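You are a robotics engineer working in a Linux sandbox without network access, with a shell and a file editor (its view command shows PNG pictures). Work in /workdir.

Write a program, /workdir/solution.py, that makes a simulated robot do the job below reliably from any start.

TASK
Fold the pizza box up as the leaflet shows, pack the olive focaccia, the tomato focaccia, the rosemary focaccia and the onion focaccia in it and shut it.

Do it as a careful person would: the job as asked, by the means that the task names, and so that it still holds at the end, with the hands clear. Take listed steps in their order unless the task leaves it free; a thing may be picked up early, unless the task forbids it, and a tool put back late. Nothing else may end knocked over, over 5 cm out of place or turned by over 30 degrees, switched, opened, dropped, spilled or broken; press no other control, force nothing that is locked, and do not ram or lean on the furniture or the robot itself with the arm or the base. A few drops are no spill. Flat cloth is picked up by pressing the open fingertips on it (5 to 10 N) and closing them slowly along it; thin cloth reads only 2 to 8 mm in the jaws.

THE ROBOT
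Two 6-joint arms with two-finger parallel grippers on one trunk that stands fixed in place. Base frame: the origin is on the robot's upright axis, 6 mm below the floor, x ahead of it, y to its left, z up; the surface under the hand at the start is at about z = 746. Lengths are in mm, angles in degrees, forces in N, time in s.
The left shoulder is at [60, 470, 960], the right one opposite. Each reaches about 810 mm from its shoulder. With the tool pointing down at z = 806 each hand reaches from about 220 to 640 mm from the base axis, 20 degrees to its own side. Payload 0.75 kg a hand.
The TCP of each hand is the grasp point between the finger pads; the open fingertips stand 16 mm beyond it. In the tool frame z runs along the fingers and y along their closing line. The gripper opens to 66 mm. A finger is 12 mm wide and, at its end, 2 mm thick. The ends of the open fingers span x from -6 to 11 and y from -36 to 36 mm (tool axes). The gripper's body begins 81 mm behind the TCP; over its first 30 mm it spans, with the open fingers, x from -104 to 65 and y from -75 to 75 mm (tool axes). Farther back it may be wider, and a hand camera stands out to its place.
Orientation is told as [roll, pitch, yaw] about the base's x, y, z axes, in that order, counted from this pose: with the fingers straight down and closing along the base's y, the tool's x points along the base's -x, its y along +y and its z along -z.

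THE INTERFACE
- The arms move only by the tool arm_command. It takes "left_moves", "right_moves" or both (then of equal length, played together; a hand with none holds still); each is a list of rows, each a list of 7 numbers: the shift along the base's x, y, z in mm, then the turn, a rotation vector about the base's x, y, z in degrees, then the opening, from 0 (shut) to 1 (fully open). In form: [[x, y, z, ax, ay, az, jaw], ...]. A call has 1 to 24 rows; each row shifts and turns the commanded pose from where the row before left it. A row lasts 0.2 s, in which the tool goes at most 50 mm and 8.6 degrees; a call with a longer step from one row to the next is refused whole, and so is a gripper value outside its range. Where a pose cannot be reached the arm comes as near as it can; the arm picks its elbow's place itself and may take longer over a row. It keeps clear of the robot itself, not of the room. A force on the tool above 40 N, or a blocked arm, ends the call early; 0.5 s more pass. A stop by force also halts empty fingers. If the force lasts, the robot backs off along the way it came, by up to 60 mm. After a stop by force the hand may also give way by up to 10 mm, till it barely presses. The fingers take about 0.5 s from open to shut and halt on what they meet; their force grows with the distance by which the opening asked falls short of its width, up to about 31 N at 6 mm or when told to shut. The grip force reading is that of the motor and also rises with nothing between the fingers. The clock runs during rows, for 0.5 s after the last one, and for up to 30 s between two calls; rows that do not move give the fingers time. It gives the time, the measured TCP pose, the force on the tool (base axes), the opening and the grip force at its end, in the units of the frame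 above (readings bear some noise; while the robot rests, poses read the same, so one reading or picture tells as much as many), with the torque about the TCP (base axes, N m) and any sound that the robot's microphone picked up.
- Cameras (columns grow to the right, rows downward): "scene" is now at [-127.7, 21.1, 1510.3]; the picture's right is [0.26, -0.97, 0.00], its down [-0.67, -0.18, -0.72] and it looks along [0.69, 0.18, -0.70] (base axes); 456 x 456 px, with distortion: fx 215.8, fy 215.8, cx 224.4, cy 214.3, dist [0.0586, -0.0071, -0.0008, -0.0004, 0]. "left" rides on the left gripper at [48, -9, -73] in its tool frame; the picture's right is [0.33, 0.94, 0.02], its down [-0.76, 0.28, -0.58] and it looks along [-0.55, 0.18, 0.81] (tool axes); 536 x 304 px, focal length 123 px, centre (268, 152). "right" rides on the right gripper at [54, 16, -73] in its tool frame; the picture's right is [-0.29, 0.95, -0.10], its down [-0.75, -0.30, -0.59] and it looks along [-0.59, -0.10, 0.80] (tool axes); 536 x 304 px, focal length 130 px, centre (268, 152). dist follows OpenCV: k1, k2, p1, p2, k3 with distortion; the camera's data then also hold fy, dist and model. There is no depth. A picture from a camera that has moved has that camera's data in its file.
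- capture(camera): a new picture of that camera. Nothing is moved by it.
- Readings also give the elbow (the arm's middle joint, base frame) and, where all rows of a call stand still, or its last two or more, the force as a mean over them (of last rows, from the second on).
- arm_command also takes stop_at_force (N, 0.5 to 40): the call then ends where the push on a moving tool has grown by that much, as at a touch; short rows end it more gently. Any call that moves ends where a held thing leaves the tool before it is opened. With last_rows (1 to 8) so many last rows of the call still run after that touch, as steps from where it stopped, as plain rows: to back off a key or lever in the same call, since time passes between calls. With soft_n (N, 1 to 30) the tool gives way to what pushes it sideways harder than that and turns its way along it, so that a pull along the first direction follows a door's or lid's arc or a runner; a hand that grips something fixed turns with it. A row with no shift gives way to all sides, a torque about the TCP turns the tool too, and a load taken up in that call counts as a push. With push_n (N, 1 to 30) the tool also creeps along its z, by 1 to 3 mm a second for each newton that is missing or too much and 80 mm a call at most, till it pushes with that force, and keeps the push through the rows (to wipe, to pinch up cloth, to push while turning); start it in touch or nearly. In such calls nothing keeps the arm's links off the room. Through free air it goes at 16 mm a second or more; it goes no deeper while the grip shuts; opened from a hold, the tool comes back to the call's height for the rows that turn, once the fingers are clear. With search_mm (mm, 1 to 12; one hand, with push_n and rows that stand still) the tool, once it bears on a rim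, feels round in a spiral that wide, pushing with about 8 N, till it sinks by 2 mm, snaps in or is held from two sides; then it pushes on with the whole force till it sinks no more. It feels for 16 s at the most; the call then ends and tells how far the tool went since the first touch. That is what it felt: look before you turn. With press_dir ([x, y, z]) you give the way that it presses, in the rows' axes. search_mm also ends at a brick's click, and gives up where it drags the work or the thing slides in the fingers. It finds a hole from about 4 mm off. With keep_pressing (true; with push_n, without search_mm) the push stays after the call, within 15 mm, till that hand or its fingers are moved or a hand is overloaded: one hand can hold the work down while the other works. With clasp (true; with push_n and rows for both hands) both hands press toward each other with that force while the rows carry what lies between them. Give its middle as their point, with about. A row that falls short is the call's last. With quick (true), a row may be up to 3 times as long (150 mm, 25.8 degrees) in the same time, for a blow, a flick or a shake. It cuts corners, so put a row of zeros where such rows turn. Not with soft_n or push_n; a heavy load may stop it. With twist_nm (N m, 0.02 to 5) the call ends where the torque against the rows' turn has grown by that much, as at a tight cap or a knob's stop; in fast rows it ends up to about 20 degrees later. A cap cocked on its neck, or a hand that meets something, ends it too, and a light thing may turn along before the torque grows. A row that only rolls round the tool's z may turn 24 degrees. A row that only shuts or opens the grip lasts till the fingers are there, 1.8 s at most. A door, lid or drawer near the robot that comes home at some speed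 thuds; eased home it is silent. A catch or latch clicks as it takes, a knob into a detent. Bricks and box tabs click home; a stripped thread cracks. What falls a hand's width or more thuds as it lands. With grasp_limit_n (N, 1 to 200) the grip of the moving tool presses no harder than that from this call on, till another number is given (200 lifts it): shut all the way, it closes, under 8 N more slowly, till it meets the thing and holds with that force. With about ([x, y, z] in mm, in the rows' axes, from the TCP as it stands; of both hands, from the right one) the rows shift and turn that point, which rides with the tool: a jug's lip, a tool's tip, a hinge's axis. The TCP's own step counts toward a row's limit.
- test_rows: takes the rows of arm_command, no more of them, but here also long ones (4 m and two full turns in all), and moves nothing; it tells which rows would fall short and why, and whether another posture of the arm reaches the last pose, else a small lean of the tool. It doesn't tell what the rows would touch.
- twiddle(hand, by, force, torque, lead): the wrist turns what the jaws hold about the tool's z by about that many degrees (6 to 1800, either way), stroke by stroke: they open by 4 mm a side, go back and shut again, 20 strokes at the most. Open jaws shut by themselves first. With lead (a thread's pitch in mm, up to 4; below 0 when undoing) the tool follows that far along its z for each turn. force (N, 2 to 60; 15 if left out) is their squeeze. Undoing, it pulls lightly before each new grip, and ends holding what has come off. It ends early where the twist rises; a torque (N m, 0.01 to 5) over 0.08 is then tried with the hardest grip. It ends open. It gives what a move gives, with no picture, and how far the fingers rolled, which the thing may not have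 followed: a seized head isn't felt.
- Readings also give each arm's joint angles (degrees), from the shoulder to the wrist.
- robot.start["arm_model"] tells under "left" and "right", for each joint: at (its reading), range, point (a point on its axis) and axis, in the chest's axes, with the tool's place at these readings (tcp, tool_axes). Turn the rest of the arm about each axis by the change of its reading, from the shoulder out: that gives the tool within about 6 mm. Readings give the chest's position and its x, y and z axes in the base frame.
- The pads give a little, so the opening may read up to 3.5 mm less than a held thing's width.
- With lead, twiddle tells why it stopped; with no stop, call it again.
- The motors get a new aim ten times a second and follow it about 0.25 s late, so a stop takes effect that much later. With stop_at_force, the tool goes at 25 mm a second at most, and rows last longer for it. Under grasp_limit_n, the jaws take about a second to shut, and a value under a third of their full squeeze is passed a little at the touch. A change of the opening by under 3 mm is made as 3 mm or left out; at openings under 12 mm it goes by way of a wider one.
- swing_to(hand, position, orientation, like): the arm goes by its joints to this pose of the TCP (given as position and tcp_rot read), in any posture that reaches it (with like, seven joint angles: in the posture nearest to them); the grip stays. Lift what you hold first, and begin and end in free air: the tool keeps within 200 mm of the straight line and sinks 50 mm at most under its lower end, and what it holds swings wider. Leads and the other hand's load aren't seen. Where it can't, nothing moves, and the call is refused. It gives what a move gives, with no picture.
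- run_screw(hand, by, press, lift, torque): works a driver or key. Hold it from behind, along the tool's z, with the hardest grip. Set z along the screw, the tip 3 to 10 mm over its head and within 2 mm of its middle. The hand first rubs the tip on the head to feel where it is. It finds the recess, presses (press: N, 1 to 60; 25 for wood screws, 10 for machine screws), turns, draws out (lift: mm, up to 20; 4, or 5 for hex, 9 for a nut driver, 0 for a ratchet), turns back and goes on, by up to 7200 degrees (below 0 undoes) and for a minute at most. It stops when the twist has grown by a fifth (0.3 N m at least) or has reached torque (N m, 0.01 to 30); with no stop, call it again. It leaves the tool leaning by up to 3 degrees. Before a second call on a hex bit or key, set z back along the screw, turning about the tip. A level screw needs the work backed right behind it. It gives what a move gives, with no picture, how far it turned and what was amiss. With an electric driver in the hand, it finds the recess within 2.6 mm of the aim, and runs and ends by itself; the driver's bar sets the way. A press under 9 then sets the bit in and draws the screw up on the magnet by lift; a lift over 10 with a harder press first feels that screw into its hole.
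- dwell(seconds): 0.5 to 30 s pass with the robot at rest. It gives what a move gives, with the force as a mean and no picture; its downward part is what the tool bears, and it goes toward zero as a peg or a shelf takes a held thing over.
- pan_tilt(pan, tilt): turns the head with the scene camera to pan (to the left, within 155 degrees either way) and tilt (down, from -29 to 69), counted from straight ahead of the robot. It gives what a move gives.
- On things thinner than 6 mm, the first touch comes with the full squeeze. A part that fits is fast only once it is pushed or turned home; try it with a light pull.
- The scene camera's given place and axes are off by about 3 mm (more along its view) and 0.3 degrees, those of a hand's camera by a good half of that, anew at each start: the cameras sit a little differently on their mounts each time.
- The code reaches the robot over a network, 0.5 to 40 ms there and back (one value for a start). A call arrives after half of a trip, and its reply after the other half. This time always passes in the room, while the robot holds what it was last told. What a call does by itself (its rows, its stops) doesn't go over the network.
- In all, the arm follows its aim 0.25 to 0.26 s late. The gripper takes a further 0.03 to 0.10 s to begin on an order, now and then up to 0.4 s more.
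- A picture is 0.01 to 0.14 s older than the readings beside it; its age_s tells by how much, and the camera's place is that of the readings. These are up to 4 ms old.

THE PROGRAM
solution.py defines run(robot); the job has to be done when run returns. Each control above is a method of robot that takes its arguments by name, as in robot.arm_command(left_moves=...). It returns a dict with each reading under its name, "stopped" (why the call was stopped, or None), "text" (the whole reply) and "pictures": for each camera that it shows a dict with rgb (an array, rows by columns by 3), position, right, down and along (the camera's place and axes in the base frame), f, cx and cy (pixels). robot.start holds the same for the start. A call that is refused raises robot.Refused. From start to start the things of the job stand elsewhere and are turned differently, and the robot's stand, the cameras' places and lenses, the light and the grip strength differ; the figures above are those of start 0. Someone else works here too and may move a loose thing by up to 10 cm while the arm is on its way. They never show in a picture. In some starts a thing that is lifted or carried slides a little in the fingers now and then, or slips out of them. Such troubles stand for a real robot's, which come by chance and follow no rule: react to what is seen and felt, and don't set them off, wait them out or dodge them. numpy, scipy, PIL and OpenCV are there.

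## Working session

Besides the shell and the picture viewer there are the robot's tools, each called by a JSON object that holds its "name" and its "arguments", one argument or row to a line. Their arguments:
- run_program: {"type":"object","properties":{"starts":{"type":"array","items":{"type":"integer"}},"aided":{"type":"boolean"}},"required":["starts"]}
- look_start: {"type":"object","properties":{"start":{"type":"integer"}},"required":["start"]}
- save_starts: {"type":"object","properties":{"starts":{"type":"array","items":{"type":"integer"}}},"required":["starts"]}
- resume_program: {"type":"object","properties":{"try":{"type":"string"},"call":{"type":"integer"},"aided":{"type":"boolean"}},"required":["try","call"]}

Start 0 reads:
t: 0.0
left_position: [356.9, 218.4, 1005.9]
left_tcp_rot: [0.9, 1.0, -0.1]
left_force: [0.6, 0.2, -0.8]
left_torque: [0.01, -0.02, 0.0]
left_grip_width: 66.0
left_grip_force: 0.0
left_joint angles: [40.3, 7.3, 0.0, 91.3, 0.0, 82.8, 40.1]
left_elbow: [134.0, 407.1, 1250.0]
right_position: [331.3, -121.9, 1051.0]
right_tcp_rot: [-1.0, 0.9, 0.4]
right_force: [-0.1, 0.3, -0.1]
right_torque: [-0.01, 0.01, 0.02]
right_grip_width: 66.0
right_grip_force: 0.1
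right_joint angles: [52.0, 17.5, 0.0, 68.2, 0.1, 95.7, 51.6]
right_elbow: [149.8, -353.9, 1228.1]
chest position: [-0.1, 0.0, 959.9]
chest axes: [[1.0, 0.0003, 0.0], [-0.0003, 1.0, 0.0], [0.0, 0.0, 1.0]]
head pan, tilt: [14.9, 44.1]
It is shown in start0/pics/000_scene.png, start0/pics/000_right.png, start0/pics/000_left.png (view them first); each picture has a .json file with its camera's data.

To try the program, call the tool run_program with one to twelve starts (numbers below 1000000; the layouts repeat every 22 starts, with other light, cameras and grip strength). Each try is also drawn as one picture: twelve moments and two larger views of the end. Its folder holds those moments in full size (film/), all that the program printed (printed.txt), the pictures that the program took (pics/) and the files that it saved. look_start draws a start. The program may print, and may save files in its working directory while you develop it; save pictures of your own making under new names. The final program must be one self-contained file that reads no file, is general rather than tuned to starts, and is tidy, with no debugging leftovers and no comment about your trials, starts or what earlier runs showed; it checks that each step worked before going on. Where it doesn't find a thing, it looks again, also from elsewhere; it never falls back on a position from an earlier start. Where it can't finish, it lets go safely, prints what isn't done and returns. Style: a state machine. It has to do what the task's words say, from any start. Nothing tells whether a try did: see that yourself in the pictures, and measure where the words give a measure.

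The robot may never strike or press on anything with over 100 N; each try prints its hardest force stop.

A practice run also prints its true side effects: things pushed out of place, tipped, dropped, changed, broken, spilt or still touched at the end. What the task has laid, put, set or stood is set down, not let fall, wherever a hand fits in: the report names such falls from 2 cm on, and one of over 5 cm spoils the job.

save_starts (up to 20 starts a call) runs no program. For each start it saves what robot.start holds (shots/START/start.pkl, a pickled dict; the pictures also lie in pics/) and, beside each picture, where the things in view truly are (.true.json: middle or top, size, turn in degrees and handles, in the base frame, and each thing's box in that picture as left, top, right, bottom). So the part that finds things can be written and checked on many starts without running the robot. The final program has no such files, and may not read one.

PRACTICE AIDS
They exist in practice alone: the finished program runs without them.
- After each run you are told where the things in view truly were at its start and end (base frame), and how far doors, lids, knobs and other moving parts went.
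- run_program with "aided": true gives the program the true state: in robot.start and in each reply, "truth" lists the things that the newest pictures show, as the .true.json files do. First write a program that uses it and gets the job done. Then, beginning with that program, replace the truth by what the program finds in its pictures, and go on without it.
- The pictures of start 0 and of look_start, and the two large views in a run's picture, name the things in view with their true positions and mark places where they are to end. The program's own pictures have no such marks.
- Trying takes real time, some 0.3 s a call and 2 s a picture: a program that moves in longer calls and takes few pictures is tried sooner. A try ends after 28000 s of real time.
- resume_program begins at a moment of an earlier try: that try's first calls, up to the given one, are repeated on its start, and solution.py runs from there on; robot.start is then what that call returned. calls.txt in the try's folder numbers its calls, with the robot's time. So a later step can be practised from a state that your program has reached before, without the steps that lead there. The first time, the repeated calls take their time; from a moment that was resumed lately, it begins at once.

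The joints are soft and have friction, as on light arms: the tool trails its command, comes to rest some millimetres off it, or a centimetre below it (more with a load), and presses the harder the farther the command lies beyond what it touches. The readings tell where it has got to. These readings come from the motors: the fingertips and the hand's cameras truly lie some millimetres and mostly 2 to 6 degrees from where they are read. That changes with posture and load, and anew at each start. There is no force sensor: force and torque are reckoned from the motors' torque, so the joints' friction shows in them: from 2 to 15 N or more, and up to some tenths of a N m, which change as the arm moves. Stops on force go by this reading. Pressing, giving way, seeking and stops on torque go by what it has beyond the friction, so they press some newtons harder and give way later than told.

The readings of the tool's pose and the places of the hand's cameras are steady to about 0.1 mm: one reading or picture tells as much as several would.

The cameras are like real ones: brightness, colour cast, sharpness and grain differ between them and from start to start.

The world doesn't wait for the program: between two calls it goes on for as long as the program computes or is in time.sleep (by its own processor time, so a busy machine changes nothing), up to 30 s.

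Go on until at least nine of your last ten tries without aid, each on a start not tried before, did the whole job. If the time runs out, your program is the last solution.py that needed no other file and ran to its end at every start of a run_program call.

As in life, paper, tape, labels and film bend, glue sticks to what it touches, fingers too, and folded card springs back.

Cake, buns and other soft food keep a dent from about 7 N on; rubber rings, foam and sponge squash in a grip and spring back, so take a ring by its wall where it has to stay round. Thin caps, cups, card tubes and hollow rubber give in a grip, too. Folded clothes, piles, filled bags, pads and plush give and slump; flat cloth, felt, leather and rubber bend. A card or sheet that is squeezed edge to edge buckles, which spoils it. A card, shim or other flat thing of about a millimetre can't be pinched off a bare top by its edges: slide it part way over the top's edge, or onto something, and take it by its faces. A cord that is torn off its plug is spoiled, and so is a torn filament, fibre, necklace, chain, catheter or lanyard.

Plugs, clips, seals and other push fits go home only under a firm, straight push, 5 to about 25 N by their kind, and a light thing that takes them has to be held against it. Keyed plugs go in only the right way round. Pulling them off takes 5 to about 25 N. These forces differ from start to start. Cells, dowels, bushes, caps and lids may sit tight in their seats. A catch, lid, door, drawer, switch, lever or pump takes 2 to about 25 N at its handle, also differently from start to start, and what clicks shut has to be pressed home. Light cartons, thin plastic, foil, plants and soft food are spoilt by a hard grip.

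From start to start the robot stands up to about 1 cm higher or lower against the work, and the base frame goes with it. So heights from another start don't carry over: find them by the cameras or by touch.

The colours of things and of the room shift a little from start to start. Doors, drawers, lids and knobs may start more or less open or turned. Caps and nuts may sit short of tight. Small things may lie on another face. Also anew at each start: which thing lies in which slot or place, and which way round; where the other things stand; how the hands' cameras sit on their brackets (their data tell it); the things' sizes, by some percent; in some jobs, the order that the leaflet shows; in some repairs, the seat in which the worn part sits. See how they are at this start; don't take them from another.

```bash
cd /workdir && ls -laR . | head -50 && cat start0/pics/*.json && nproc && free -g && python3 -c "import cv2, scipy, numpy; print(cv2.__version__, scipy.__version__, numpy.__version__)"
```

```text
.:
total 16
drwxr-xr-x  4 agent agent 4096 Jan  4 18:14 .
drwxr-xr-x 22 root  root  4096 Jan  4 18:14 ..
drwxr-xr-x  2 agent agent 4096 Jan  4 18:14 pics
drwxr-xr-x  3 agent agent 4096 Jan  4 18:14 start0

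./pics:
total 8
drwxr-xr-x 2 agent agent 4096 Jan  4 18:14 .
drwxr-xr-x 4 agent agent 4096 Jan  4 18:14 ..

./start0:
total 12
drwxr-xr-x 3 agent agent 4096 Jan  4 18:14 .
drwxr-xr-x 4 agent agent 4096 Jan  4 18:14 ..
drwxr-xr-x 2 agent agent 4096 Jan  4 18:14 pics

./start0/pics:
total 812
drwxr-xr-x 2 agent agent   4096 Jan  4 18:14 .
drwxr-xr-x 3 agent agent   4096 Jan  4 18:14 ..
-rw-r--r-- 1 agent agent    195 Jan  1  1970 000_left.json
-rw-r--r-- 1 agent agent 252369 Jan  1  1970 000_left.png
-rw-r--r-- 1 agent agent    197 Jan  1  1970 000_right.json
-rw-r--r-- 1 agent agent 263346 Jan  1  1970 000_right.png
-rw-r--r-- 1 agent agent    276 Jan  1  1970 000_scene.json
-rw-r--r-- 1 agent agent 290522 Jan  1  1970 000_scene.png
{"position": [310.3, 208.2, 1079.7], "right": [-0.3275, 0.9449, 0.0011], "down": [0.7753, 0.268, 0.5719], "along": [0.5401, 0.1881, -0.8203], "f": 123.0, "cx": 268.0, "cy": 152.0, "age_s": 0.042}{"position": [279.2, -103.9, 1124.2], "right": [0.288, 0.9544, 0.0794], "down": [0.7664, -0.2795, 0.5784], "along": [0.5743, -0.1057, -0.8118], "f": 130.5, "cx": 268.0, "cy": 152.0, "age_s": 0.046}{"position": [-127.7, 21.1, 1510.3], "right": [0.2572, -0.9664, 0.0], "down": [-0.6721, -0.1789, -0.7186], "along": [0.6944, 0.1848, -0.6954], "f": 215.8, "cx": 224.4, "cy": 214.3, "fy": 215.8, "dist": [0.0586, -0.0071, -0.0008, -0.0004, 0], "model": "radial", "age_s": 0.033}2
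               total        used        free      shared  buff/cache   available
Mem:               3           0           3           0           0           3
Swap:              0           0           0
4.12.0 1.16.1 2.3.5
```

View /workdir/start0/pics/000_scene.png

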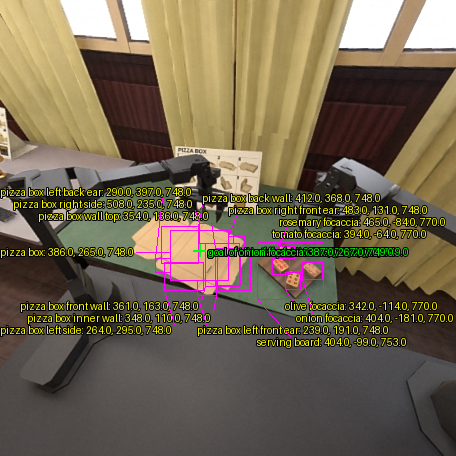

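View /workdir/start0/pics/000_right.png

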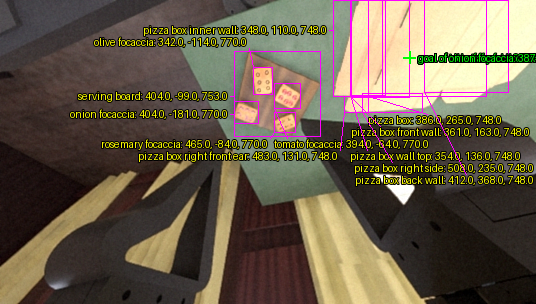

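View /workdir/start0/pics/000_left.png

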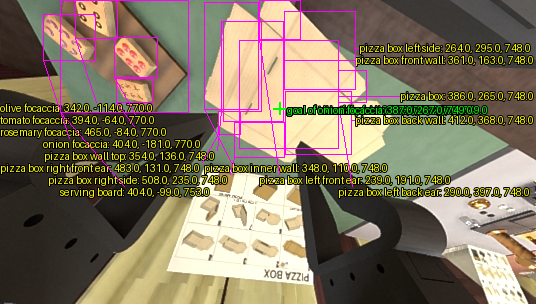

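{"name": "save_starts", "arguments": {
  "starts": [0,1,2,3,4,5,6,7,8,9,10,11]
}}

```text
shots/0: start.pkl, pics/000_scene.true.json, pics/000_right.true.json, pics/000_left.true.json
shots/1: start.pkl, pics/000_scene.true.json, pics/000_right.true.json, pics/000_left.true.json
shots/2: start.pkl, pics/000_scene.true.json, pics/000_right.true.json, pics/000_left.true.json
shots/3: start.pkl, pics/000_scene.true.json, pics/000_right.true.json, pics/000_left.true.json
shots/4: start.pkl, pics/000_scene.true.json, pics/000_right.true.json, pics/000_left.true.json
shots/5: start.pkl, pics/000_scene.true.json, pics/000_right.true.json, pics/000_left.true.json
shots/6: start.pkl, pics/000_scene.true.json, pics/000_right.true.json, pics/000_left.true.json
shots/7: start.pkl, pics/000_scene.true.json, pics/000_right.true.json, pics/000_left.true.json
shots/8: start.pkl, pics/000_scene.true.json, pics/000_right.true.json, pics/000_left.true.json
shots/9: start.pkl, pics/000_scene.true.json, pics/000_right.true.json, pics/000_left.true.json
shots/10: start.pkl, pics/000_scene.true.json, pics/000_right.true.json, pics/000_left.true.json
shots/11: start.pkl, pics/000_scene.true.json, pics/000_right.true.json, pics/000_left.true.json
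```

```bash
cd /workdir && ls shots/0 shots/0/pics && cat shots/0/pics/000_scene.true.json && python3 -c "
import pickle
d=pickle.load(open('shots/0/start.pkl','rb'))
for k,v in d.items():
    if k=='pictures':
        for c,p in v.items(): print(c,{a:(b.shape if a=='rgb' else b) for a,b in p.items()})
    else: print(k,':',v)
"
```

```text
shots/0:
pics
start.pkl

shots/0/pics:
000_left.json
000_left.png
000_left.true.json
000_right.json
000_right.png
000_right.true.json
000_scene.json
000_scene.png
000_scene.true.json
{"time_s": 0.0, "things": [{"name": "pizza box", "centre": [386.0, 265.0, 748.0], "size": [203.0, 163.0, 3.0], "yaw": -14.0, "tilt": 0, "foot_top_z": [746.0, 749.0], "box": [170, 230, 228, 280]}, {"name": "olive focaccia", "centre": [342.0, -114.0, 770.0], "size": [54.0, 41.0, 21.0], "yaw": -11.0, "tilt": 0, "foot_top_z": [759.0, 780.0], "box": [285, 272, 300, 289]}, {"name": "pizza box inside", "top": [387.0, 267.0, 749.0], "size": [176.0, 126.0], "yaw": -14.0}, {"name": "tomato focaccia", "centre": [394.0, -64.0, 770.0], "size": [54.0, 41.0, 21.0], "yaw": 48.0, "tilt": 0, "foot_top_z": [759.0, 780.0], "box": [272, 258, 289, 274]}, {"name": "rosemary focaccia", "centre": [465.0, -84.0, 770.0], "size": [54.0, 41.0, 21.0], "yaw": -84.0, "tilt": 0, "foot_top_z": [759.0, 780.0], "box": [279, 246, 294, 258]}, {"name": "onion focaccia", "centre": [404.0, -181.0, 770.0], "size": [54.0, 41.0, 21.0], "yaw": -129.0, "tilt": 0, "foot_top_z": [759.0, 780.0], "box": [302, 262, 322, 279]}, {"name": "pizza box front wall", "centre": [361.0, 163.0, 748.0], "moves": "turns", "axis": [-0.97, 0.24, 0.0], "pivot": [367.0, 186.0, 748.0], "now": -0.0, "shut_open": [90.0, 0.0], "box": [205, 243, 239, 286]}, {"name": "pizza box wall top", "centre": [354.0, 136.0, 748.0], "moves":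 "turns", "axis": [-0.97, 0.24, 0.0], "pivot": [355.0, 139.0, 748.0], "now": -0.0, "shut_open": [90.0, 0.0], "box": [215, 248, 240, 285]}, {"name": "pizza box inner wall", "centre": [348.0, 110.0, 748.0], "handles": [[344.0, 95.0, 748.0]], "moves": "turns", "axis": [-0.97, 0.24, 0.0], "pivot": [354.0, 133.0, 748.0], "now": -0.0, "shut_open": [90.0, 0.0], "box": [217, 248, 250, 290]}, {"name": "pizza box left front ear", "centre": [239.0, 191.0, 748.0], "handles": [[243.0, 166.0, 748.0]], "moves": "turns", "axis": [-0.97, 0.24, 0.0], "pivot": [245.0, 219.0, 748.0], "now": -0.0, "shut_open": [90.0, 0.0], "box": [197, 280, 216, 295]}, {"name": "pizza box left side", "centre": [264.0, 295.0, 748.0], "moves": "turns", "axis": [0.24, 0.97, 0.0], "pivot": [288.0, 289.0, 748.0], "now": 0.0, "shut_open": [90.0, 0.0], "box": [164, 262, 203, 290]}, {"name": "pizza box right front ear", "centre": [483.0, 131.0, 748.0], "handles": [[473.0, 110.0, 748.0]], "moves": "turns", "axis": [-0.97, 0.24, 0.0], "pivot": [490.0, 159.0, 748.0], "now": -0.0, "shut_open": [90.0, 0.0], "box": [228, 236, 244, 248]}, {"name": "pizza box right side", "centre": [508.0, 235.0, 748.0], "moves": "turns", "axis": [-0.24, -0.97, 0.0], "pivot": [485.0, 241.0, 748.0], "now": 0.0, "shut_open": [90.0, 0.0], "box": [199, 223, 233, 243]}, {"name": "pizza box back wall", "centre": [412.0, 368.0, 748.0], "moves": "turns", "axis": [0.97, -0.24, 0.0], "pivot": [406.0, 344.0, 748.0], "now": -0.0, "shut_open": [90.0, 0.0], "box": [161, 226, 198, 263]}, {"name": "serving board", "centre": [404.0, -99.0, 753.0], "size": [168.0, 192.0, 13.0], "yaw": 144.0, "tilt": 0, "foot_top_z": [746.0, 759.0], "box": [257, 242, 323, 299]}, {"name": "pizza box left back ear", "centre": [290.0, 397.0, 748.0], "handles": [[304.0, 415.0, 748.0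]], "moves": "turns", "axis": [0.97, -0.24, 0.0], "pivot": [282.0, 371.0, 748.0], "now": 0.0, "shut_open": [90.0, 0.0], "box": [155, 258, 170, 272]}]}stopped : None
text : t: 0.0
left_position: [356.9, 218.4, 1005.9]
left_tcp_rot: [0.9, 1.0, -0.1]
left_force: [0.6, 0.2, -0.8]
left_torque: [0.01, -0.02, 0.0]
left_grip_width: 66.0
left_grip_force: 0.0
left_joint angles: [40.3, 7.3, 0.0, 91.3, 0.0, 82.8, 40.1]
left_elbow: [134.0, 407.1, 1250.0]
right_position: [331.3, -121.9, 1051.0]
right_tcp_rot: [-1.0, 0.9, 0.4]
right_force: [-0.1, 0.3, -0.1]
right_torque: [-0.01, 0.01, 0.02]
right_grip_width: 66.0
right_grip_force: 0.1
right_joint angles: [52.0, 17.5, 0.0, 68.2, 0.1, 95.7, 51.6]
right_elbow: [149.8, -353.9, 1228.1]
chest position: [-0.1, 0.0, 959.9]
chest axes: [[1.0, 0.0003, 0.0], [-0.0003, 1.0, 0.0], [0.0, 0.0, 1.0]]
head pan, tilt: [14.9, 44.1]
t : 0.0
left_position : [356.9, 218.4, 1005.9]
left_tcp_rot : [0.9, 1.0, -0.1]
left_force : [0.6, 0.2, -0.8]
left_torque : [0.01, -0.02, 0.0]
left_grip_width : 66.0
left_grip_force : 0.0
left_joint angles : [40.3, 7.3, 0.0, 91.3, 0.0, 82.8, 40.1]
left_elbow : [134.0, 407.1, 1250.0]
right_position : [331.3, -121.9, 1051.0]
right_tcp_rot : [-1.0, 0.9, 0.4]
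right_force : [-0.1, 0.3, -0.1]
right_torque : [-0.01, 0.01, 0.02]
right_grip_width : 66.0
right_grip_force : 0.1
right_joint angles : [52.0, 17.5, 0.0, 68.2, 0.1, 95.7, 51.6]
right_elbow : [149.8, -353.9, 1228.1]
chest position : [-0.1, 0.0, 959.9]
chest axes : [[1.0, 0.0003, 0.0], [-0.0003, 1.0, 0.0], [0.0, 0.0, 1.0]]
head pan, tilt : [14.9, 44.1]
scene {'position': array([-127.7,   21.1, 1510.3]), 'right': array([ 0.2572, -0.9664,  0.    ]), 'down': array([-0.6721, -0.1789, -0.7186]), 'along': array([ 0.6944,  0.1848, -0.6954]), 'f': 215.8, 'cx': 224.4, 'cy': 214.3, 'fy': 215.8, 'dist': array([ 0.0586, -0.0071, -0.0008, -0.0004,  0.    ]), 'model': 'radial', 'age_s': 0.033, 'rgb': (456, 456, 3)}
right {'position': array([ 279.2, -103.9, 1124.2]), 'right': array([0.288 , 0.9544, 0.0794]), 'down': array([ 0.7664, -0.2795,  0.5784]), 'along': array([ 0.5743, -0.1057, -0.8118]), 'f': 130.5, 'cx': 268.0, 'cy': 152.0, 'age_s': 0.046, 'rgb': (304, 536, 3)}
left {'position': array([ 310.3,  208.2, 1079.7]), 'right': array([-0.3275,  0.9449,  0.0011]), 'down': array([0.7753, 0.268 , 0.5719]), 'along': array([ 0.5401,  0.1881, -0.8203]), 'f': 123.0, 'cx': 268.0, 'cy': 152.0, 'age_s': 0.042, 'rgb': (304, 536, 3)}
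arm_model : {'left': {'at': [40.29, 7.25, 0.0, 91.3, -0.01, 82.77, 40.15], 'range': [[-175.0, 175.0], [-104.0, 70.0], [0.0, 0.0], [2.0, 178.0], [-175.0, 175.0], [-105.0, 126.0], [-175.0, 175.0]], 'point': [[60.0, 470.0, -48.0], [60.0, 470.0, 0.0], [60.0, 470.0, 0.0], [133.9, 407.3, 290.1], [284.8, 279.4, 260.3], [360.2, 215.5, 245.5], [358.4, 217.0, 140.8]], 'axis': [[0.0, 0.0, -1.0], [0.6467, 0.7628, 0.0], [0.0, 0.0, 0.0], [0.6467, 0.7628, 0.0], [-0.7543, 0.6395, 0.1487], [0.6467, 0.7628, 0.0001], [0.0176, -0.015, 0.9997]], 'slides': [False, False, False, False, False, False, False], 'tcp': [356.8, 218.5, 45.8], 'tool_axes': [[-0.9999, 0.0016, 0.0168], [0.0019, 0.9999, 0.015], [-0.0168, 0.015, -0.9997]]}, 'right': {'at': [52.01, 17.46, 0.0, 68.24, 0.14, 95.67, 51.6], 'range': [[-175.0, 175.0], [-104.0, 70.0], [0.0, 0.0], [2.0, 178.0], [-175.0, 175.0], [-105.0, 126.0], [-175.0, 175.0]], 'point': [[60.0, -470.0, -48.1], [60.0, -470.0, 0.0], [60.0, -470.0, 0.0], [150.4, -354.3, 268.3], [273.1, -197.1, 283.3], [334.5, -118.5, 290.8], [332.7, -120.3, 186.1]], 'axis': [[0.0, 0.0, 1.0], [-0.7882, 0.6155, 0.0], [0.0, 0.0, 0.0], [-0.7882, 0.6155, 0.0], [0.6137, 0.786, 0.0749], [-0.7883, 0.6153, 0.0024], [-0.0166, -0.0174, -0.9997]], 'slides': [False, False, False, False, False, False, False], 'tcp': [331.2, -122.0, 91.1], 'tool_axes': [[-0.9999, -0.0065, 0.0159], [-0.0068, 0.9998, -0.0173], [-0.0158, -0.0174, -0.9997]]}}
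```

```bash
cd /workdir && cat > summ.py <<'E'
import json,sys,glob,pickle
for s in sys.argv[1:]:
    T={}
    for f in glob.glob(f'shots/{s}/pics/*.true.json'):
        for t in json.load(open(f))['things']: T[t['name']]=t
    print('== start',s)
    d=pickle.load(open(f'shots/{s}/start.pkl','rb'))
    print(d['left_position'],d['right_position'],d['head pan, tilt'])
    for n,t in T.items():
        t=dict(t); t.pop('box',None); t.pop('name')
        print('  ',n,t)
E
python3 summ.py 0 1 2 3; python3 -c "
from PIL import Image
W=Image.new('RGB',(456*4,456*3))
for i in range(12):
    W.paste(Image.open(f'shots/{i}/pics/000_scene.png'),(456*(i%4),456*(i//4)))
W.save('pics/m.png')
"
```

```text
== start 0
[356.9, 218.4, 1005.9] [331.3, -121.9, 1051.0] [14.9, 44.1]
   pizza box {'centre': [386.0, 265.0, 748.0], 'size': [203.0, 163.0, 3.0], 'yaw': -14.0, 'tilt': 0, 'foot_top_z': [746.0, 749.0]}
   olive focaccia {'centre': [342.0, -114.0, 770.0], 'size': [54.0, 41.0, 21.0], 'yaw': -11.0, 'tilt': 0, 'foot_top_z': [759.0, 780.0]}
   pizza box inside {'top': [387.0, 267.0, 749.0], 'size': [176.0, 126.0], 'yaw': -14.0}
   tomato focaccia {'centre': [394.0, -64.0, 770.0], 'size': [54.0, 41.0, 21.0], 'yaw': 48.0, 'tilt': 0, 'foot_top_z': [759.0, 780.0]}
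   rosemary focaccia {'centre': [465.0, -84.0, 770.0], 'size': [54.0, 41.0, 21.0], 'yaw': -84.0, 'tilt': 0, 'foot_top_z': [759.0, 780.0]}
   onion focaccia {'centre': [404.0, -181.0, 770.0], 'size': [54.0, 41.0, 21.0], 'yaw': -129.0, 'tilt': 0, 'foot_top_z': [759.0, 780.0]}
   pizza box front wall {'centre': [361.0, 163.0, 748.0], 'moves': 'turns', 'axis': [-0.97, 0.24, 0.0], 'pivot': [367.0, 186.0, 748.0], 'now': -0.0, 'shut_open': [90.0, 0.0]}
   pizza box wall top {'centre': [354.0, 136.0, 748.0], 'moves': 'turns', 'axis': [-0.97, 0.24, 0.0], 'pivot': [355.0, 139.0, 748.0], 'now': -0.0, 'shut_open': [90.0, 0.0]}
   pizza box inner wall {'centre': [348.0, 110.0, 748.0], 'handles': [[344.0, 95.0, 748.0]], 'moves': 'turns', 'axis': [-0.97, 0.24, 0.0], 'pivot': [354.0, 133.0, 748.0], 'now': -0.0, 'shut_open': [90.0, 0.0]}
   pizza box left front ear {'centre': [239.0, 191.0, 748.0], 'handles': [[243.0, 166.0, 748.0]], 'moves': 'turns', 'axis': [-0.97, 0.24, 0.0], 'pivot': [245.0, 219.0, 748.0], 'now': -0.0, 'shut_open': [90.0, 0.0]}
   pizza box left side {'centre': [264.0, 295.0, 748.0], 'moves': 'turns', 'axis': [0.24, 0.97, 0.0], 'pivot': [288.0, 289.0, 748.0], 'now': 0.0, 'shut_open': [90.0, 0.0]}
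   pizza box right front ear {'centre': [483.0, 131.0, 748.0], 'handles': [[473.0, 110.0, 748.0]], 'moves': 'turns', 'axis': [-0.97, 0.24, 0.0], 'pivot': [490.0, 159.0, 748.0], 'now': -0.0, 'shut_open': [90.0, 0.0]}
   pizza box right side {'centre': [508.0, 235.0, 748.0], 'moves': 'turns', 'axis': [-0.24, -0.97, 0.0], 'pivot': [485.0, 241.0, 748.0], 'now': 0.0, 'shut_open': [90.0, 0.0]}
   pizza box back wall {'centre': [412.0, 368.0, 748.0], 'moves': 'turns', 'axis': [0.97, -0.24, 0.0], 'pivot': [406.0, 344.0, 748.0], 'now': -0.0, 'shut_open': [90.0, 0.0]}
   serving board {'centre': [404.0, -99.0, 753.0], 'size': [168.0, 192.0, 13.0], 'yaw': 144.0, 'tilt': 0, 'foot_top_z': [746.0, 759.0]}
   pizza box left back ear {'centre': [290.0, 397.0, 748.0], 'handles': [[304.0, 415.0, 748.0]], 'moves': 'turns', 'axis': [0.97, -0.24, 0.0], 'pivot': [282.0, 371.0, 748.0], 'now': 0.0, 'shut_open': [90.0, 0.0]}
== start 1
[365.5, 201.3, 982.9] [381.5, -167.2, 980.8] [-3.0, 60.1]
   pizza box {'centre': [329.0, 178.0, 740.0], 'size': [203.0, 163.0, 3.0], 'yaw': -3.0, 'tilt': 0, 'foot_top_z': [739.0, 742.0]}
   olive focaccia {'centre': [541.0, -69.0, 762.0], 'size': [56.0, 43.0, 22.0], 'yaw': 117.0, 'tilt': 0, 'foot_top_z': [752.0, 773.0]}
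   pizza box inside {'top': [329.0, 180.0, 742.0], 'size': [176.0, 126.0], 'yaw': -3.0}
   tomato focaccia {'centre': [457.0, -201.0, 762.0], 'size': [56.0, 43.0, 22.0], 'yaw': 95.0, 'tilt': 0, 'foot_top_z': [752.0, 773.0]}
   rosemary focaccia {'centre': [576.0, -173.0, 762.0], 'size': [56.0, 43.0, 22.0], 'yaw': 74.0, 'tilt': 0, 'foot_top_z': [752.0, 773.0]}
   onion focaccia {'centre': [447.0, -108.0, 762.0], 'size': [56.0, 43.0, 22.0], 'yaw': -21.0, 'tilt': 0, 'foot_top_z': [752.0, 773.0]}
   pizza box back wall {'centre': [334.0, 284.0, 740.0], 'moves': 'turns', 'axis': [1.0, -0.06, 0.0], 'pivot': [333.0, 260.0, 740.0], 'now': -0.0, 'shut_open': [90.0, 0.0]}
   pizza box right side {'centre': [454.0, 171.0, 740.0], 'moves': 'turns', 'axis': [-0.06, -1.0, 0.0], 'pivot': [430.0, 173.0, 740.0], 'now': 0.0, 'shut_open': [90.0, 0.0]}
   serving board {'centre': [504.0, -144.0, 745.0], 'size': [184.0, 202.0, 13.0], 'yaw': -65.0, 'tilt': 0, 'foot_top_z': [739.0, 752.0]}
   pizza box right back ear {'centre': [460.0, 276.0, 740.0], 'handles': [[457.0, 297.0, 740.0]], 'moves': 'turns', 'axis': [1.0, -0.06, 0.0], 'pivot': [459.0, 249.0, 740.0], 'now': 0.0, 'shut_open': [90.0, 0.0]}
   pizza box front wall {'centre': [323.0, 73.0, 740.0], 'moves': 'turns', 'axis': [-1.0, 0.06, 0.0], 'pivot': [324.0, 97.0, 740.0], 'now': -0.0, 'shut_open': [90.0, 0.0]}
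   pizza box right front ear {'centre': [448.0, 64.0, 740.0], 'handles': [[442.0, 42.0, 740.0]], 'moves': 'turns', 'axis': [-1.0, 0.06, 0.0], 'pivot': [450.0, 93.0, 740.0], 'now': -0.0, 'shut_open': [90.0, 0.0]}
   pizza box wall top {'centre': [321.0, 45.0, 740.0], 'moves': 'turns', 'axis': [-1.0, 0.06, 0.0], 'pivot': [321.0, 49.0, 740.0], 'now': -0.0, 'shut_open': [90.0, 0.0]}
   pizza box left side {'centre': [203.0, 185.0, 740.0], 'moves': 'turns', 'axis': [0.06, 1.0, 0.0], 'pivot': [227.0, 184.0, 740.0], 'now': 0.0, 'shut_open': [90.0, 0.0]}
   pizza box left back ear {'centre': [209.0, 290.0, 740.0], 'handles': [[220.0, 310.0, 740.0]], 'moves': 'turns', 'axis': [1.0, -0.06, 0.0], 'pivot': [207.0, 263.0, 740.0], 'now': 0.0, 'shut_open': [90.0, 0.0]}
   pizza box lid {'centre': [340.0, 384.0, 740.0], 'moves': 'turns', 'axis': [1.0, -0.06, 0.0], 'pivot': [336.0, 308.0, 740.0], 'now': 0.0, 'shut_open': [90.0, 0.0]}
== start 2
[344.9, 73.9, 982.3] [355.8, -219.2, 1058.8] [0.3, 57.0]
   pizza box {'centre': [349.0, 39.0, 732.0], 'size': [203.0, 163.0, 3.0], 'yaw': -9.0, 'tilt': 0, 'foot_top_z': [731.0, 734.0]}
   olive focaccia {'centre': [582.0, -261.0, 754.0], 'size': [61.0, 46.0, 21.0], 'yaw': 118.0, 'tilt': 0, 'foot_top_z': [744.0, 765.0]}
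   pizza box inside {'top': [349.0, 41.0, 734.0], 'size': [176.0, 126.0], 'yaw': -9.0}
   tomato focaccia {'centre': [548.0, -138.0, 754.0], 'size': [61.0, 46.0, 21.0], 'yaw': -117.0, 'tilt': 0, 'foot_top_z': [744.0, 765.0]}
   rosemary focaccia {'centre': [505.0, -203.0, 754.0], 'size': [61.0, 46.0, 21.0], 'yaw': -36.0, 'tilt': 0, 'foot_top_z': [744.0, 765.0]}
   onion focaccia {'centre': [615.0, -192.0, 754.0], 'size': [61.0, 46.0, 21.0], 'yaw': 158.0, 'tilt': 0, 'foot_top_z': [744.0, 765.0]}
   pizza box back wall {'centre': [365.0, 144.0, 732.0], 'moves': 'turns', 'axis': [0.99, -0.15, 0.0], 'pivot': [362.0, 120.0, 732.0], 'now': -0.0, 'shut_open': [90.0, 0.0]}
   pizza box left side {'centre': [225.0, 58.0, 732.0], 'moves': 'turns', 'axis': [0.15, 0.99, 0.0], 'pivot': [249.0, 54.0, 732.0], 'now': 0.0, 'shut_open': [90.0, 0.0]}
   pizza box front wall {'centre': [333.0, -66.0, 732.0], 'moves': 'turns', 'axis': [-0.99, 0.15, 0.0], 'pivot': [337.0, -42.0, 732.0], 'now': -0.0, 'shut_open': [90.0, 0.0]}
   pizza box right side {'centre': [473.0, 20.0, 732.0], 'moves': 'turns', 'axis': [-0.15, -0.99, 0.0], 'pivot': [450.0, 24.0, 732.0], 'now': 0.0, 'shut_open': [90.0, 0.0]}
   pizza box left back ear {'centre': [241.0, 162.0, 732.0], 'handles': [[254.0, 181.0, 732.0]], 'moves': 'turns', 'axis': [0.99, -0.15, 0.0], 'pivot': [236.0, 135.0, 732.0], 'now': 0.0, 'shut_open': [90.0, 0.0]}
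   pizza box right back ear {'centre': [489.0, 124.0, 732.0], 'handles': [[488.0, 145.0, 732.0]], 'moves': 'turns', 'axis': [0.99, -0.15, 0.0], 'pivot': [486.0, 97.0, 732.0], 'now': 0.0, 'shut_open': [90.0, 0.0]}
   pizza box wall top {'centre': [329.0, -93.0, 732.0], 'moves': 'turns', 'axis': [-0.99, 0.15, 0.0], 'pivot': [330.0, -89.0, 732.0], 'now': -0.0, 'shut_open': [90.0, 0.0]}
   pizza box lid {'centre': [380.0, 243.0, 732.0], 'moves': 'turns', 'axis': [0.99, -0.15, 0.0], 'pivot': [369.0, 167.0, 732.0], 'now': 0.0, 'shut_open': [90.0, 0.0]}
   pizza box left front ear {'centre': [209.0, -48.0, 732.0], 'handles': [[215.0, -72.0, 732.0]], 'moves': 'turns', 'axis': [-0.99, 0.15, 0.0], 'pivot': [213.0, -19.0, 732.0], 'now': -0.0, 'shut_open': [90.0, 0.0]}
   pizza box inner wall {'centre': [325.0, -119.0, 732.0], 'handles': [[323.0, -135.0, 732.0]], 'moves': 'turns', 'axis': [-0.99, 0.15, 0.0], 'pivot': [329.0, -96.0, 732.0], 'now': -0.0, 'shut_open': [90.0, 0.0]}
== start 3
[322.1, 146.0, 1006.8] [360.9, -209.5, 1056.0] [8.6, 60.2]
   pizza box {'centre': [389.0, 184.0, 736.0], 'size': [203.0, 163.0, 3.0], 'yaw': 8.0, 'tilt': 0, 'foot_top_z': [735.0, 738.0]}
   olive focaccia {'centre': [522.0, -178.0, 756.0], 'size': [58.0, 44.0, 20.0], 'yaw': 122.0, 'tilt': 0, 'foot_top_z': [746.0, 767.0]}
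   pizza box inside {'top': [388.0, 185.0, 738.0], 'size': [176.0, 126.0], 'yaw': 8.0}
   tomato focaccia {'centre': [595.0, -137.0, 756.0], 'size': [58.0, 44.0, 20.0], 'yaw': 152.0, 'tilt': 0, 'foot_top_z': [746.0, 767.0]}
   rosemary focaccia {'centre': [455.0, -140.0, 756.0], 'size': [58.0, 44.0, 20.0], 'yaw': -134.0, 'tilt': 0, 'foot_top_z': [746.0, 767.0]}
   onion focaccia {'centre': [523.0, -84.0, 756.0], 'size': [58.0, 44.0, 20.0], 'yaw': 88.0, 'tilt': 0, 'foot_top_z': [746.0, 767.0]}
   pizza box left side {'centre': [264.0, 165.0, 736.0], 'moves': 'turns', 'axis': [-0.14, 0.99, 0.0], 'pivot': [288.0, 169.0, 736.0], 'now': 0.0, 'shut_open': [90.0, 0.0]}
   pizza box left front ear {'centre': [280.0, 59.0, 736.0], 'handles': [[293.0, 38.0, 736.0]], 'moves': 'turns', 'axis': [-0.99, -0.14, 0.0], 'pivot': [275.0, 88.0, 736.0], 'now': -0.0, 'shut_open': [90.0, 0.0]}
   pizza box front wall {'centre': [404.0, 79.0, 736.0], 'moves': 'turns', 'axis': [-0.99, -0.14, 0.0], 'pivot': [400.0, 103.0, 736.0], 'now': -0.0, 'shut_open': [90.0, 0.0]}
   pizza box wall top {'centre': [408.0, 52.0, 736.0], 'moves': 'turns', 'axis': [-0.99, -0.14, 0.0], 'pivot': [407.0, 55.0, 736.0], 'now': -0.0, 'shut_open': [90.0, 0.0]}
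   pizza box left back ear {'centre': [249.0, 270.0, 736.0], 'handles': [[256.0, 291.0, 736.0]], 'moves': 'turns', 'axis': [0.99, 0.14, 0.0], 'pivot': [253.0, 243.0, 736.0], 'now': 0.0, 'shut_open': [90.0, 0.0]}
   pizza box back wall {'centre': [374.0, 288.0, 736.0], 'moves': 'turns', 'axis': [0.99, 0.14, 0.0], 'pivot': [377.0, 264.0, 736.0], 'now': -0.0, 'shut_open': [90.0, 0.0]}
   pizza box inner wall {'centre': [412.0, 25.0, 736.0], 'handles': [[414.0, 10.0, 736.0]], 'moves': 'turns', 'axis': [-0.99, -0.14, 0.0], 'pivot': [408.0, 49.0, 736.0], 'now': -0.0, 'shut_open': [90.0, 0.0]}
   pizza box right side {'centre': [513.0, 202.0, 736.0], 'moves': 'turns', 'axis': [0.14, -0.99, 0.0], 'pivot': [489.0, 198.0, 736.0], 'now': 0.0, 'shut_open': [90.0, 0.0]}
   pizza box right front ear {'centre': [528.0, 95.0, 736.0], 'handles': [[527.0, 72.0, 736.0]], 'moves': 'turns', 'axis': [-0.99, -0.14, 0.0], 'pivot': [525.0, 124.0, 736.0], 'now': -0.0, 'shut_open': [90.0, 0.0]}
   serving board {'centre': [517.0, -133.0, 741.0], 'size': [167.0, 204.0, 11.0], 'yaw': -134.0, 'tilt': 0, 'foot_top_z': [735.0, 746.0]}
```

View /workdir/pics/m.png

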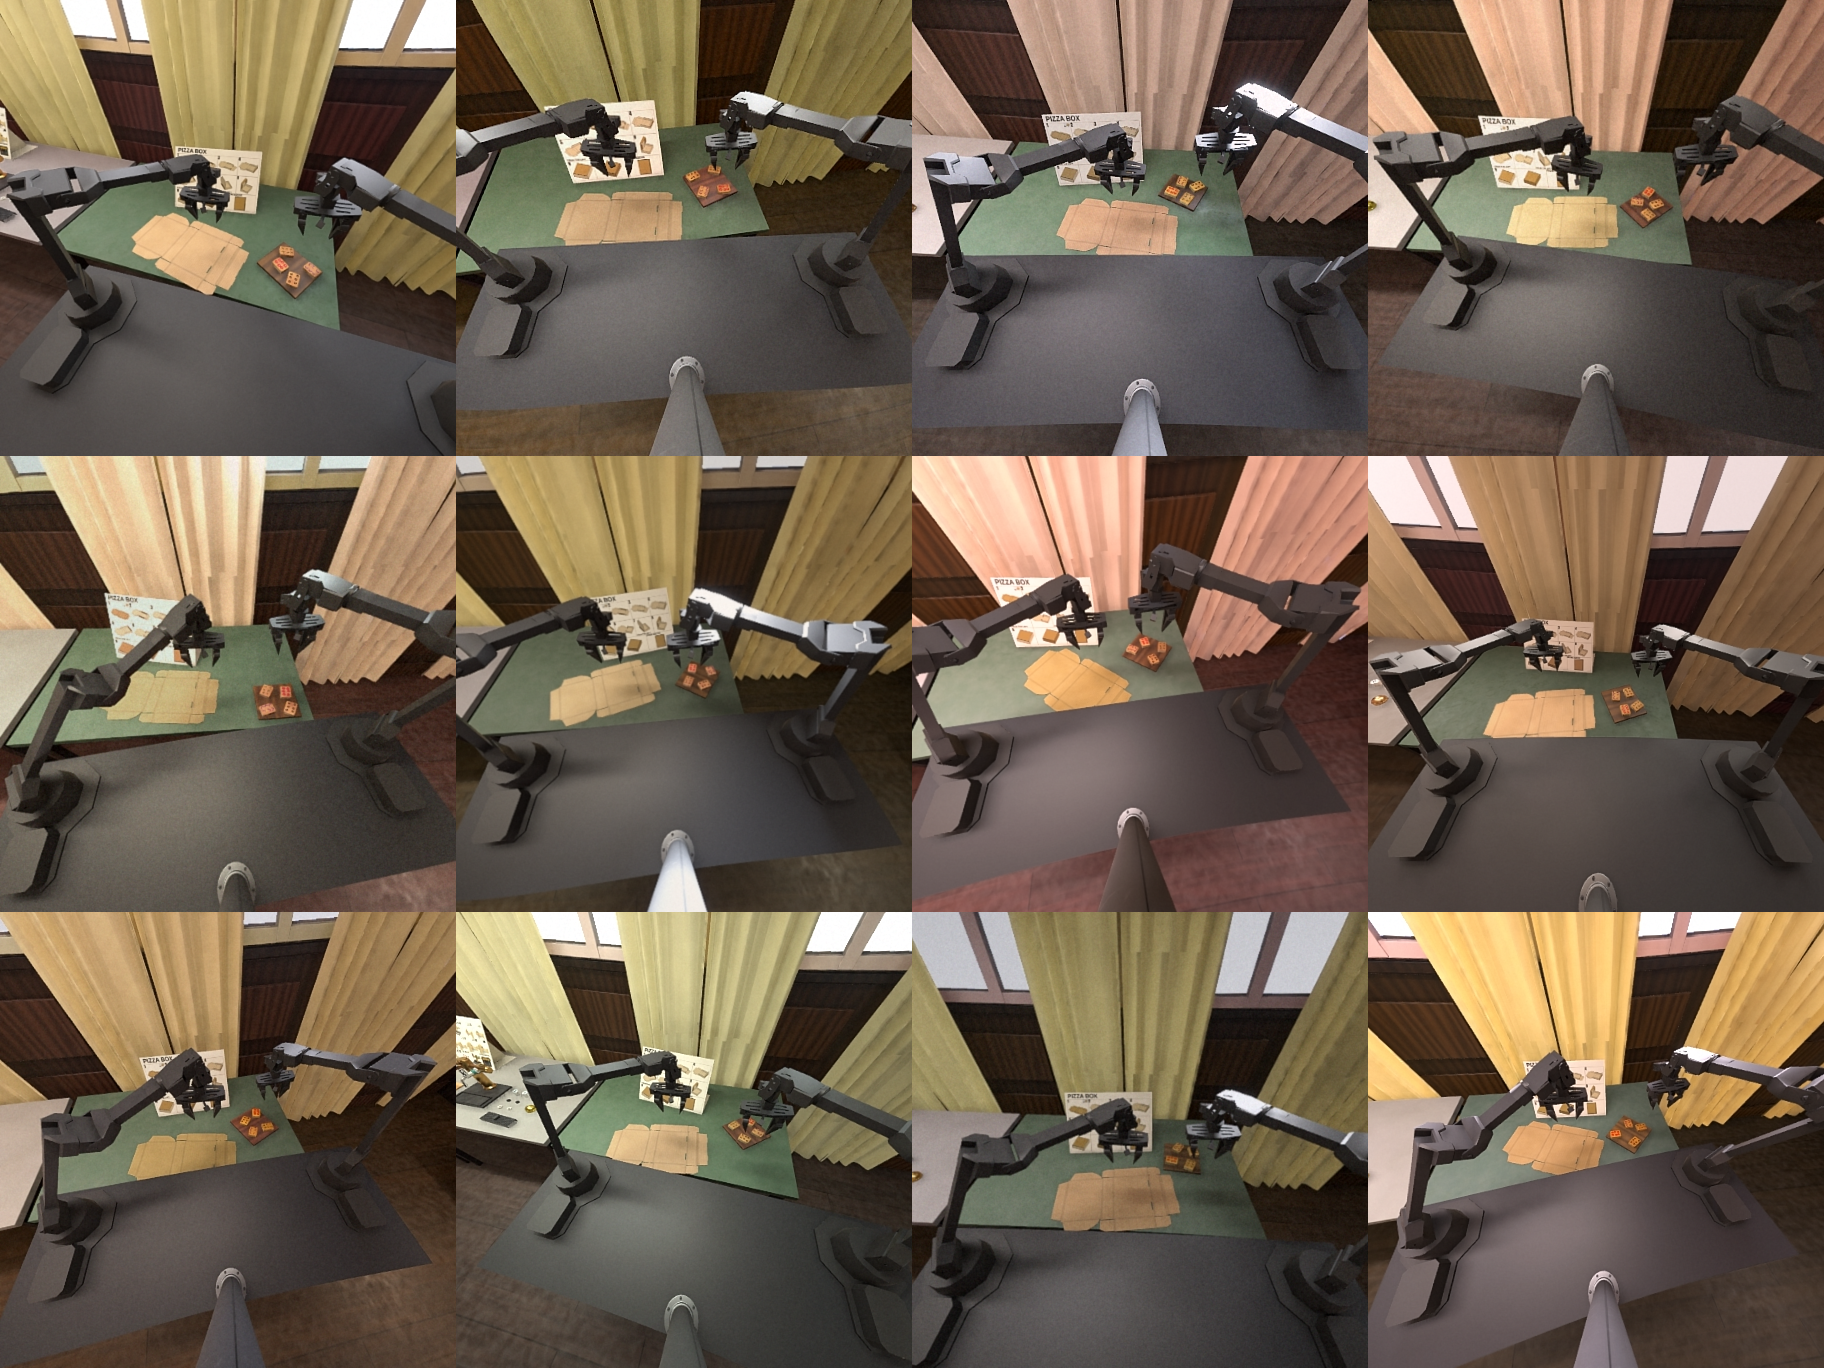

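{"name": "save_starts", "arguments": {
  "starts": [12,13,14,15,16,17,18,19,20,21]
}}

```text
shots/12: start.pkl, pics/000_scene.true.json, pics/000_right.true.json, pics/000_left.true.json
shots/13: start.pkl, pics/000_scene.true.json, pics/000_right.true.json, pics/000_left.true.json
shots/14: start.pkl, pics/000_scene.true.json, pics/000_right.true.json, pics/000_left.true.json
shots/15: start.pkl, pics/000_scene.true.json, pics/000_right.true.json, pics/000_left.true.json
shots/16: start.pkl, pics/000_scene.true.json, pics/000_right.true.json, pics/000_left.true.json
shots/17: start.pkl, pics/000_scene.true.json, pics/000_right.true.json, pics/000_left.true.json
shots/18: start.pkl, pics/000_scene.true.json, pics/000_right.true.json, pics/000_left.true.json
shots/19: start.pkl, pics/000_scene.true.json, pics/000_right.true.json, pics/000_left.true.json
shots/20: start.pkl, pics/000_scene.true.json, pics/000_right.true.json, pics/000_left.true.json
shots/21: start.pkl, pics/000_scene.true.json, pics/000_right.true.json, pics/000_left.true.json
```

```bash
cd /workdir && cat > summ2.py <<'E'
import json,sys,glob,pickle,numpy as np
names=set()
for s in range(22):
    T={}
    for f in glob.glob(f'shots/{s}/pics/*.true.json'):
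        for t in json.load(open(f))['things']: T[t['name']]=t
    b=T['pizza box'];bo=T.get('serving board',{})
    print(s,b['centre'],b['size'],b['yaw'],'| board',bo.get('centre'),bo.get('size'),'foc',T['olive focaccia']['size'],[n for n in T if 'pizza' not in n and 'foca' not in n and 'serving' not in n])
    c=np.array(b['centre']);y=np.radians(b['yaw'])
    R=np.array([[np.cos(y),-np.sin(y),0],[np.sin(y),np.cos(y),0],[0,0,1]])
    for n,t in T.items():
        if n not in names and 'pivot' in t:
            names.add(n)
            print('     ',n,'c',np.round(R.T@(t['centre']-c)),'p',np.round(R.T@(t['pivot']-c)),'ax',np.round(R.T@t['axis'],2),[np.round(R.T@(h-c)) for h in t.get('handles',[])],t['shut_open'])
E
python3 summ2.py
```

```text
0 [386.0, 265.0, 748.0] [203.0, 163.0, 3.0] -14.0 | board [404.0, -99.0, 753.0] [168.0, 192.0, 13.0] foc [54.0, 41.0, 21.0] []
      pizza box front wall c [   0. -105.    0.] p [  1. -81.   0.] ax [-1. -0.  0.] [] [90.0, 0.0]
      pizza box wall top c [   0. -133.    0.] p [   0. -130.    0.] ax [-1. -0.  0.] [] [90.0, 0.0]
      pizza box inner wall c [   1. -160.    0.] p [   1. -136.    0.] ax [-1. -0.  0.] [array([   0., -175.,    0.])] [90.0, 0.0]
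      pizza box left front ear c [-125. -107.    0.] p [-126.  -79.    0.] ax [-1. -0.  0.] [array([-115., -131.,    0.])] [90.0, 0.0]
      pizza box left side c [-126.   -0.    0.] p [-101.   -0.    0.] ax [-0.  1.  0.] [] [90.0, 0.0]
      pizza box right front ear c [ 127. -107.    0.] p [127. -78.   0.] ax [-1. -0.  0.] [array([ 122., -129.,    0.])] [90.0, 0.0]
      pizza box right side c [126.   0.   0.] p [102.   1.   0.] ax [ 0. -1.  0.] [] [90.0, 0.0]
      pizza box back wall c [  0. 106.   0.] p [ 0. 81.  0.] ax [1. 0. 0.] [] [90.0, 0.0]
      pizza box left back ear c [-125.  105.    0.] p [-127.   78.    0.] ax [1. 0. 0.] [array([-116.,  126.,    0.])] [90.0, 0.0]
1 [329.0, 178.0, 740.0] [203.0, 163.0, 3.0] -3.0 | board [504.0, -144.0, 745.0] [184.0, 202.0, 13.0] foc [56.0, 43.0, 22.0] []
      pizza box right back ear c [126. 105.   0.] p [126.  78.   0.] ax [ 1.   -0.01  0.  ] [array([122., 126.,   0.])] [90.0, 0.0]
      pizza box lid c [  0. 206.   0.] p [  0. 130.   0.] ax [ 1.   -0.01  0.  ] [] [90.0, 0.0]
2 [349.0, 39.0, 732.0] [203.0, 163.0, 3.0] -9.0 | board None None foc [61.0, 46.0, 21.0] []
3 [389.0, 184.0, 736.0] [203.0, 163.0, 3.0] 8.0 | board [517.0, -133.0, 741.0] [167.0, 204.0, 11.0] foc [58.0, 44.0, 20.0] []
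4 [447.0, 167.0, 746.0] [203.0, 163.0, 3.0] -11.0 | board [335.0, -274.0, 750.0] [183.0, 187.0, 12.0] foc [61.0, 46.0, 20.0] []
5 [437.0, 228.0, 746.0] [203.0, 163.0, 3.0] 15.0 | board None None foc [55.0, 41.0, 20.0] []
      pizza box left lid wing c [-117.  208.    0.] p [-98. 205.   0.] ax [-0.    0.99  0.  ] [array([-131.,  219.,    0.])] [90.0, 0.0]
6 [307.0, 136.0, 734.0] [203.0, 163.0, 3.0] -42.0 | board None None foc [55.0, 41.0, 21.0] []
7 [338.0, 206.0, 749.0] [203.0, 163.0, 3.0] 5.0 | board [403.0, -130.0, 753.0] [178.0, 200.0, 11.0] foc [55.0, 42.0, 22.0] []
      pizza box right lid wing c [118. 209.   0.] p [ 98. 205.   0.] ax [-0.01 -1.    0.  ] [array([131., 219.,   0.])] [90.0, 0.0]
8 [287.0, 71.0, 738.0] [203.0, 163.0, 3.0] -10.0 | board [439.0, -249.0, 743.0] [186.0, 205.0, 12.0] foc [57.0, 43.0, 21.0] []
9 [368.0, 198.0, 735.0] [203.0, 163.0, 3.0] 10.0 | board None None foc [55.0, 41.0, 19.0] []
10 [379.0, 25.0, 741.0] [203.0, 163.0, 3.0] 7.0 | board None None foc [56.0, 43.0, 21.0] []
11 [361.0, 65.0, 736.0] [203.0, 163.0, 3.0] -27.0 | board [382.0, -288.0, 741.0] [188.0, 197.0, 12.0] foc [55.0, 42.0, 19.0] []
12 [434.0, 71.0, 747.0] [203.0, 163.0, 3.0] -3.0 | board [439.0, -271.0, 752.0] [189.0, 204.0, 13.0] foc [56.0, 43.0, 22.0] []
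13 [382.0, 184.0, 746.0] [203.0, 163.0, 3.0] 5.0 | board [523.0, -156.0, 751.0] [169.0, 193.0, 13.0] foc [58.0, 44.0, 21.0] []
14 [330.0, -22.0, 751.0] [203.0, 163.0, 3.0] 11.0 | board [431.0, -315.0, 755.0] [179.0, 202.0, 12.0] foc [59.0, 45.0, 19.0] []
15 [295.0, 197.0, 745.0] [203.0, 163.0, 3.0] -7.0 | board [349.0, -233.0, 749.0] [168.0, 210.0, 12.0] foc [59.0, 45.0, 20.0] []
16 [402.0, 67.0, 750.0] [203.0, 163.0, 3.0] 5.0 | board [341.0, -256.0, 755.0] [184.0, 194.0, 13.0] foc [54.0, 41.0, 20.0] []
17 [295.0, 101.0, 733.0] [203.0, 163.0, 3.0] -6.0 | board [416.0, -340.0, 737.0] [177.0, 209.0, 12.0] foc [59.0, 45.0, 20.0] []
18 [354.0, 173.0, 740.0] [203.0, 163.0, 3.0] -6.0 | board [370.0, -204.0, 744.0] [189.0, 185.0, 13.0] foc [55.0, 42.0, 21.0] []
19 [335.0, 177.0, 749.0] [203.0, 163.0, 3.0] -4.0 | board [400.0, -246.0, 754.0] [178.0, 207.0, 12.0] foc [56.0, 43.0, 23.0] []
20 [388.0, 48.0, 737.0] [203.0, 163.0, 3.0] -1.0 | board [365.0, -292.0, 742.0] [195.0, 198.0, 13.0] foc [54.0, 41.0, 21.0] []
21 [362.0, 92.0, 750.0] [203.0, 163.0, 3.0] 25.0 | board [480.0, -288.0, 754.0] [178.0, 208.0, 11.0] foc [54.0, 41.0, 20.0] []
```

```bash
cd /workdir && cat > cam.py <<'E'
import numpy as np, cv2, pickle, json, glob
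def ray(p,uv):
    uv=np.asarray(uv,float).reshape(-1,2)
    K=np.array([[p['f'],0,p['cx']],[0,p.get('fy',p['f']),p['cy']],[0,0,1]])
    d=np.array(p.get('dist',np.zeros(5)),float)
    n=cv2.undistortPoints(uv.reshape(-1,1,2),K,d).reshape(-1,2)
    A=np.array([p['right'],p['down'],p['along']])
    return np.c_[n,np.ones(len(n))]@A
def hit(p,uv,z):
    r=ray(p,uv);o=np.array(p['position'])
    return o+r*((z-o[2])/r[:,2])[:,None]
def proj(p,X):
    X=np.asarray(X,float).reshape(-1,3)
    A=np.array([p['right'],p['down'],p['along']])
    c=(X-np.array(p['position']))@A.T
    x=c[:,0]/c[:,2];y=c[:,1]/c[:,2]
    k1,k2,p1,p2,k3=p.get('dist',np.zeros(5))
    r2=x*x+y*y;g=1+k1*r2+k2*r2*r2+k3*r2**3
    xd=x*g+2*p1*x*y+p2*(r2+2*x*x);yd=y*g+p1*(r2+2*y*y)+2*p2*x*y
    return np.c_[p['f']*xd+p['cx'],p.get('fy',p['f'])*yd+p['cy']]
def start(s): return pickle.load(open(f'/workdir/shots/{s}/start.pkl','rb'))
def truth(s):
    T={}
    for f in glob.glob(f'/workdir/shots/{s}/pics/*.true.json'):
        for t in json.load(open(f))['things']: T[t['name']]=t
    return T
E
python3 -c "
from cam import *
from PIL import Image
d=start(0);p=d['pictures']['scene']
print(hit(p,[(175,207),(257,214)],746))
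print(hit(p,[(338,325),(330,190),(60,232),(118,168)],746))
ims=[]
for s in range(22):
    d=start(s);p=d['pictures']['scene'];T=truth(s);z=T['pizza box']['foot_top_z'][1]
    X,Y=np.meshgrid(np.arange(900,100,-3.),np.arange(750,-550,-3.),indexing='ij')
    uv=proj(p,np.c_[X.ravel(),Y.ravel(),np.full(X.size,z)]).reshape(*X.shape,2).astype('f')
    im=cv2.remap(p['rgb'],uv[...,0],uv[...,1],cv2.INTER_CUBIC);cv2.putText(im,str(s),(5,20),0,0.7,(255,255,255),2)
    ims.append(im)
ims+= [ims[0]*0]*2
Image.fromarray(np.vstack([np.hstack(ims[i*4:i*4+4]) for i in range(6)])).save('pics/m.png')
"
```

```text
[[621.9708059  489.44012323 746.        ]
 [680.31195471  64.2704524  746.        ]]
[[ 227.62952653 -268.92063886  746.        ]
 [ 980.92010608 -304.05609971  746.        ]
 [ 329.69838243  919.09281073  746.        ]
 [ 871.96593812  992.31156456  746.        ]]
```

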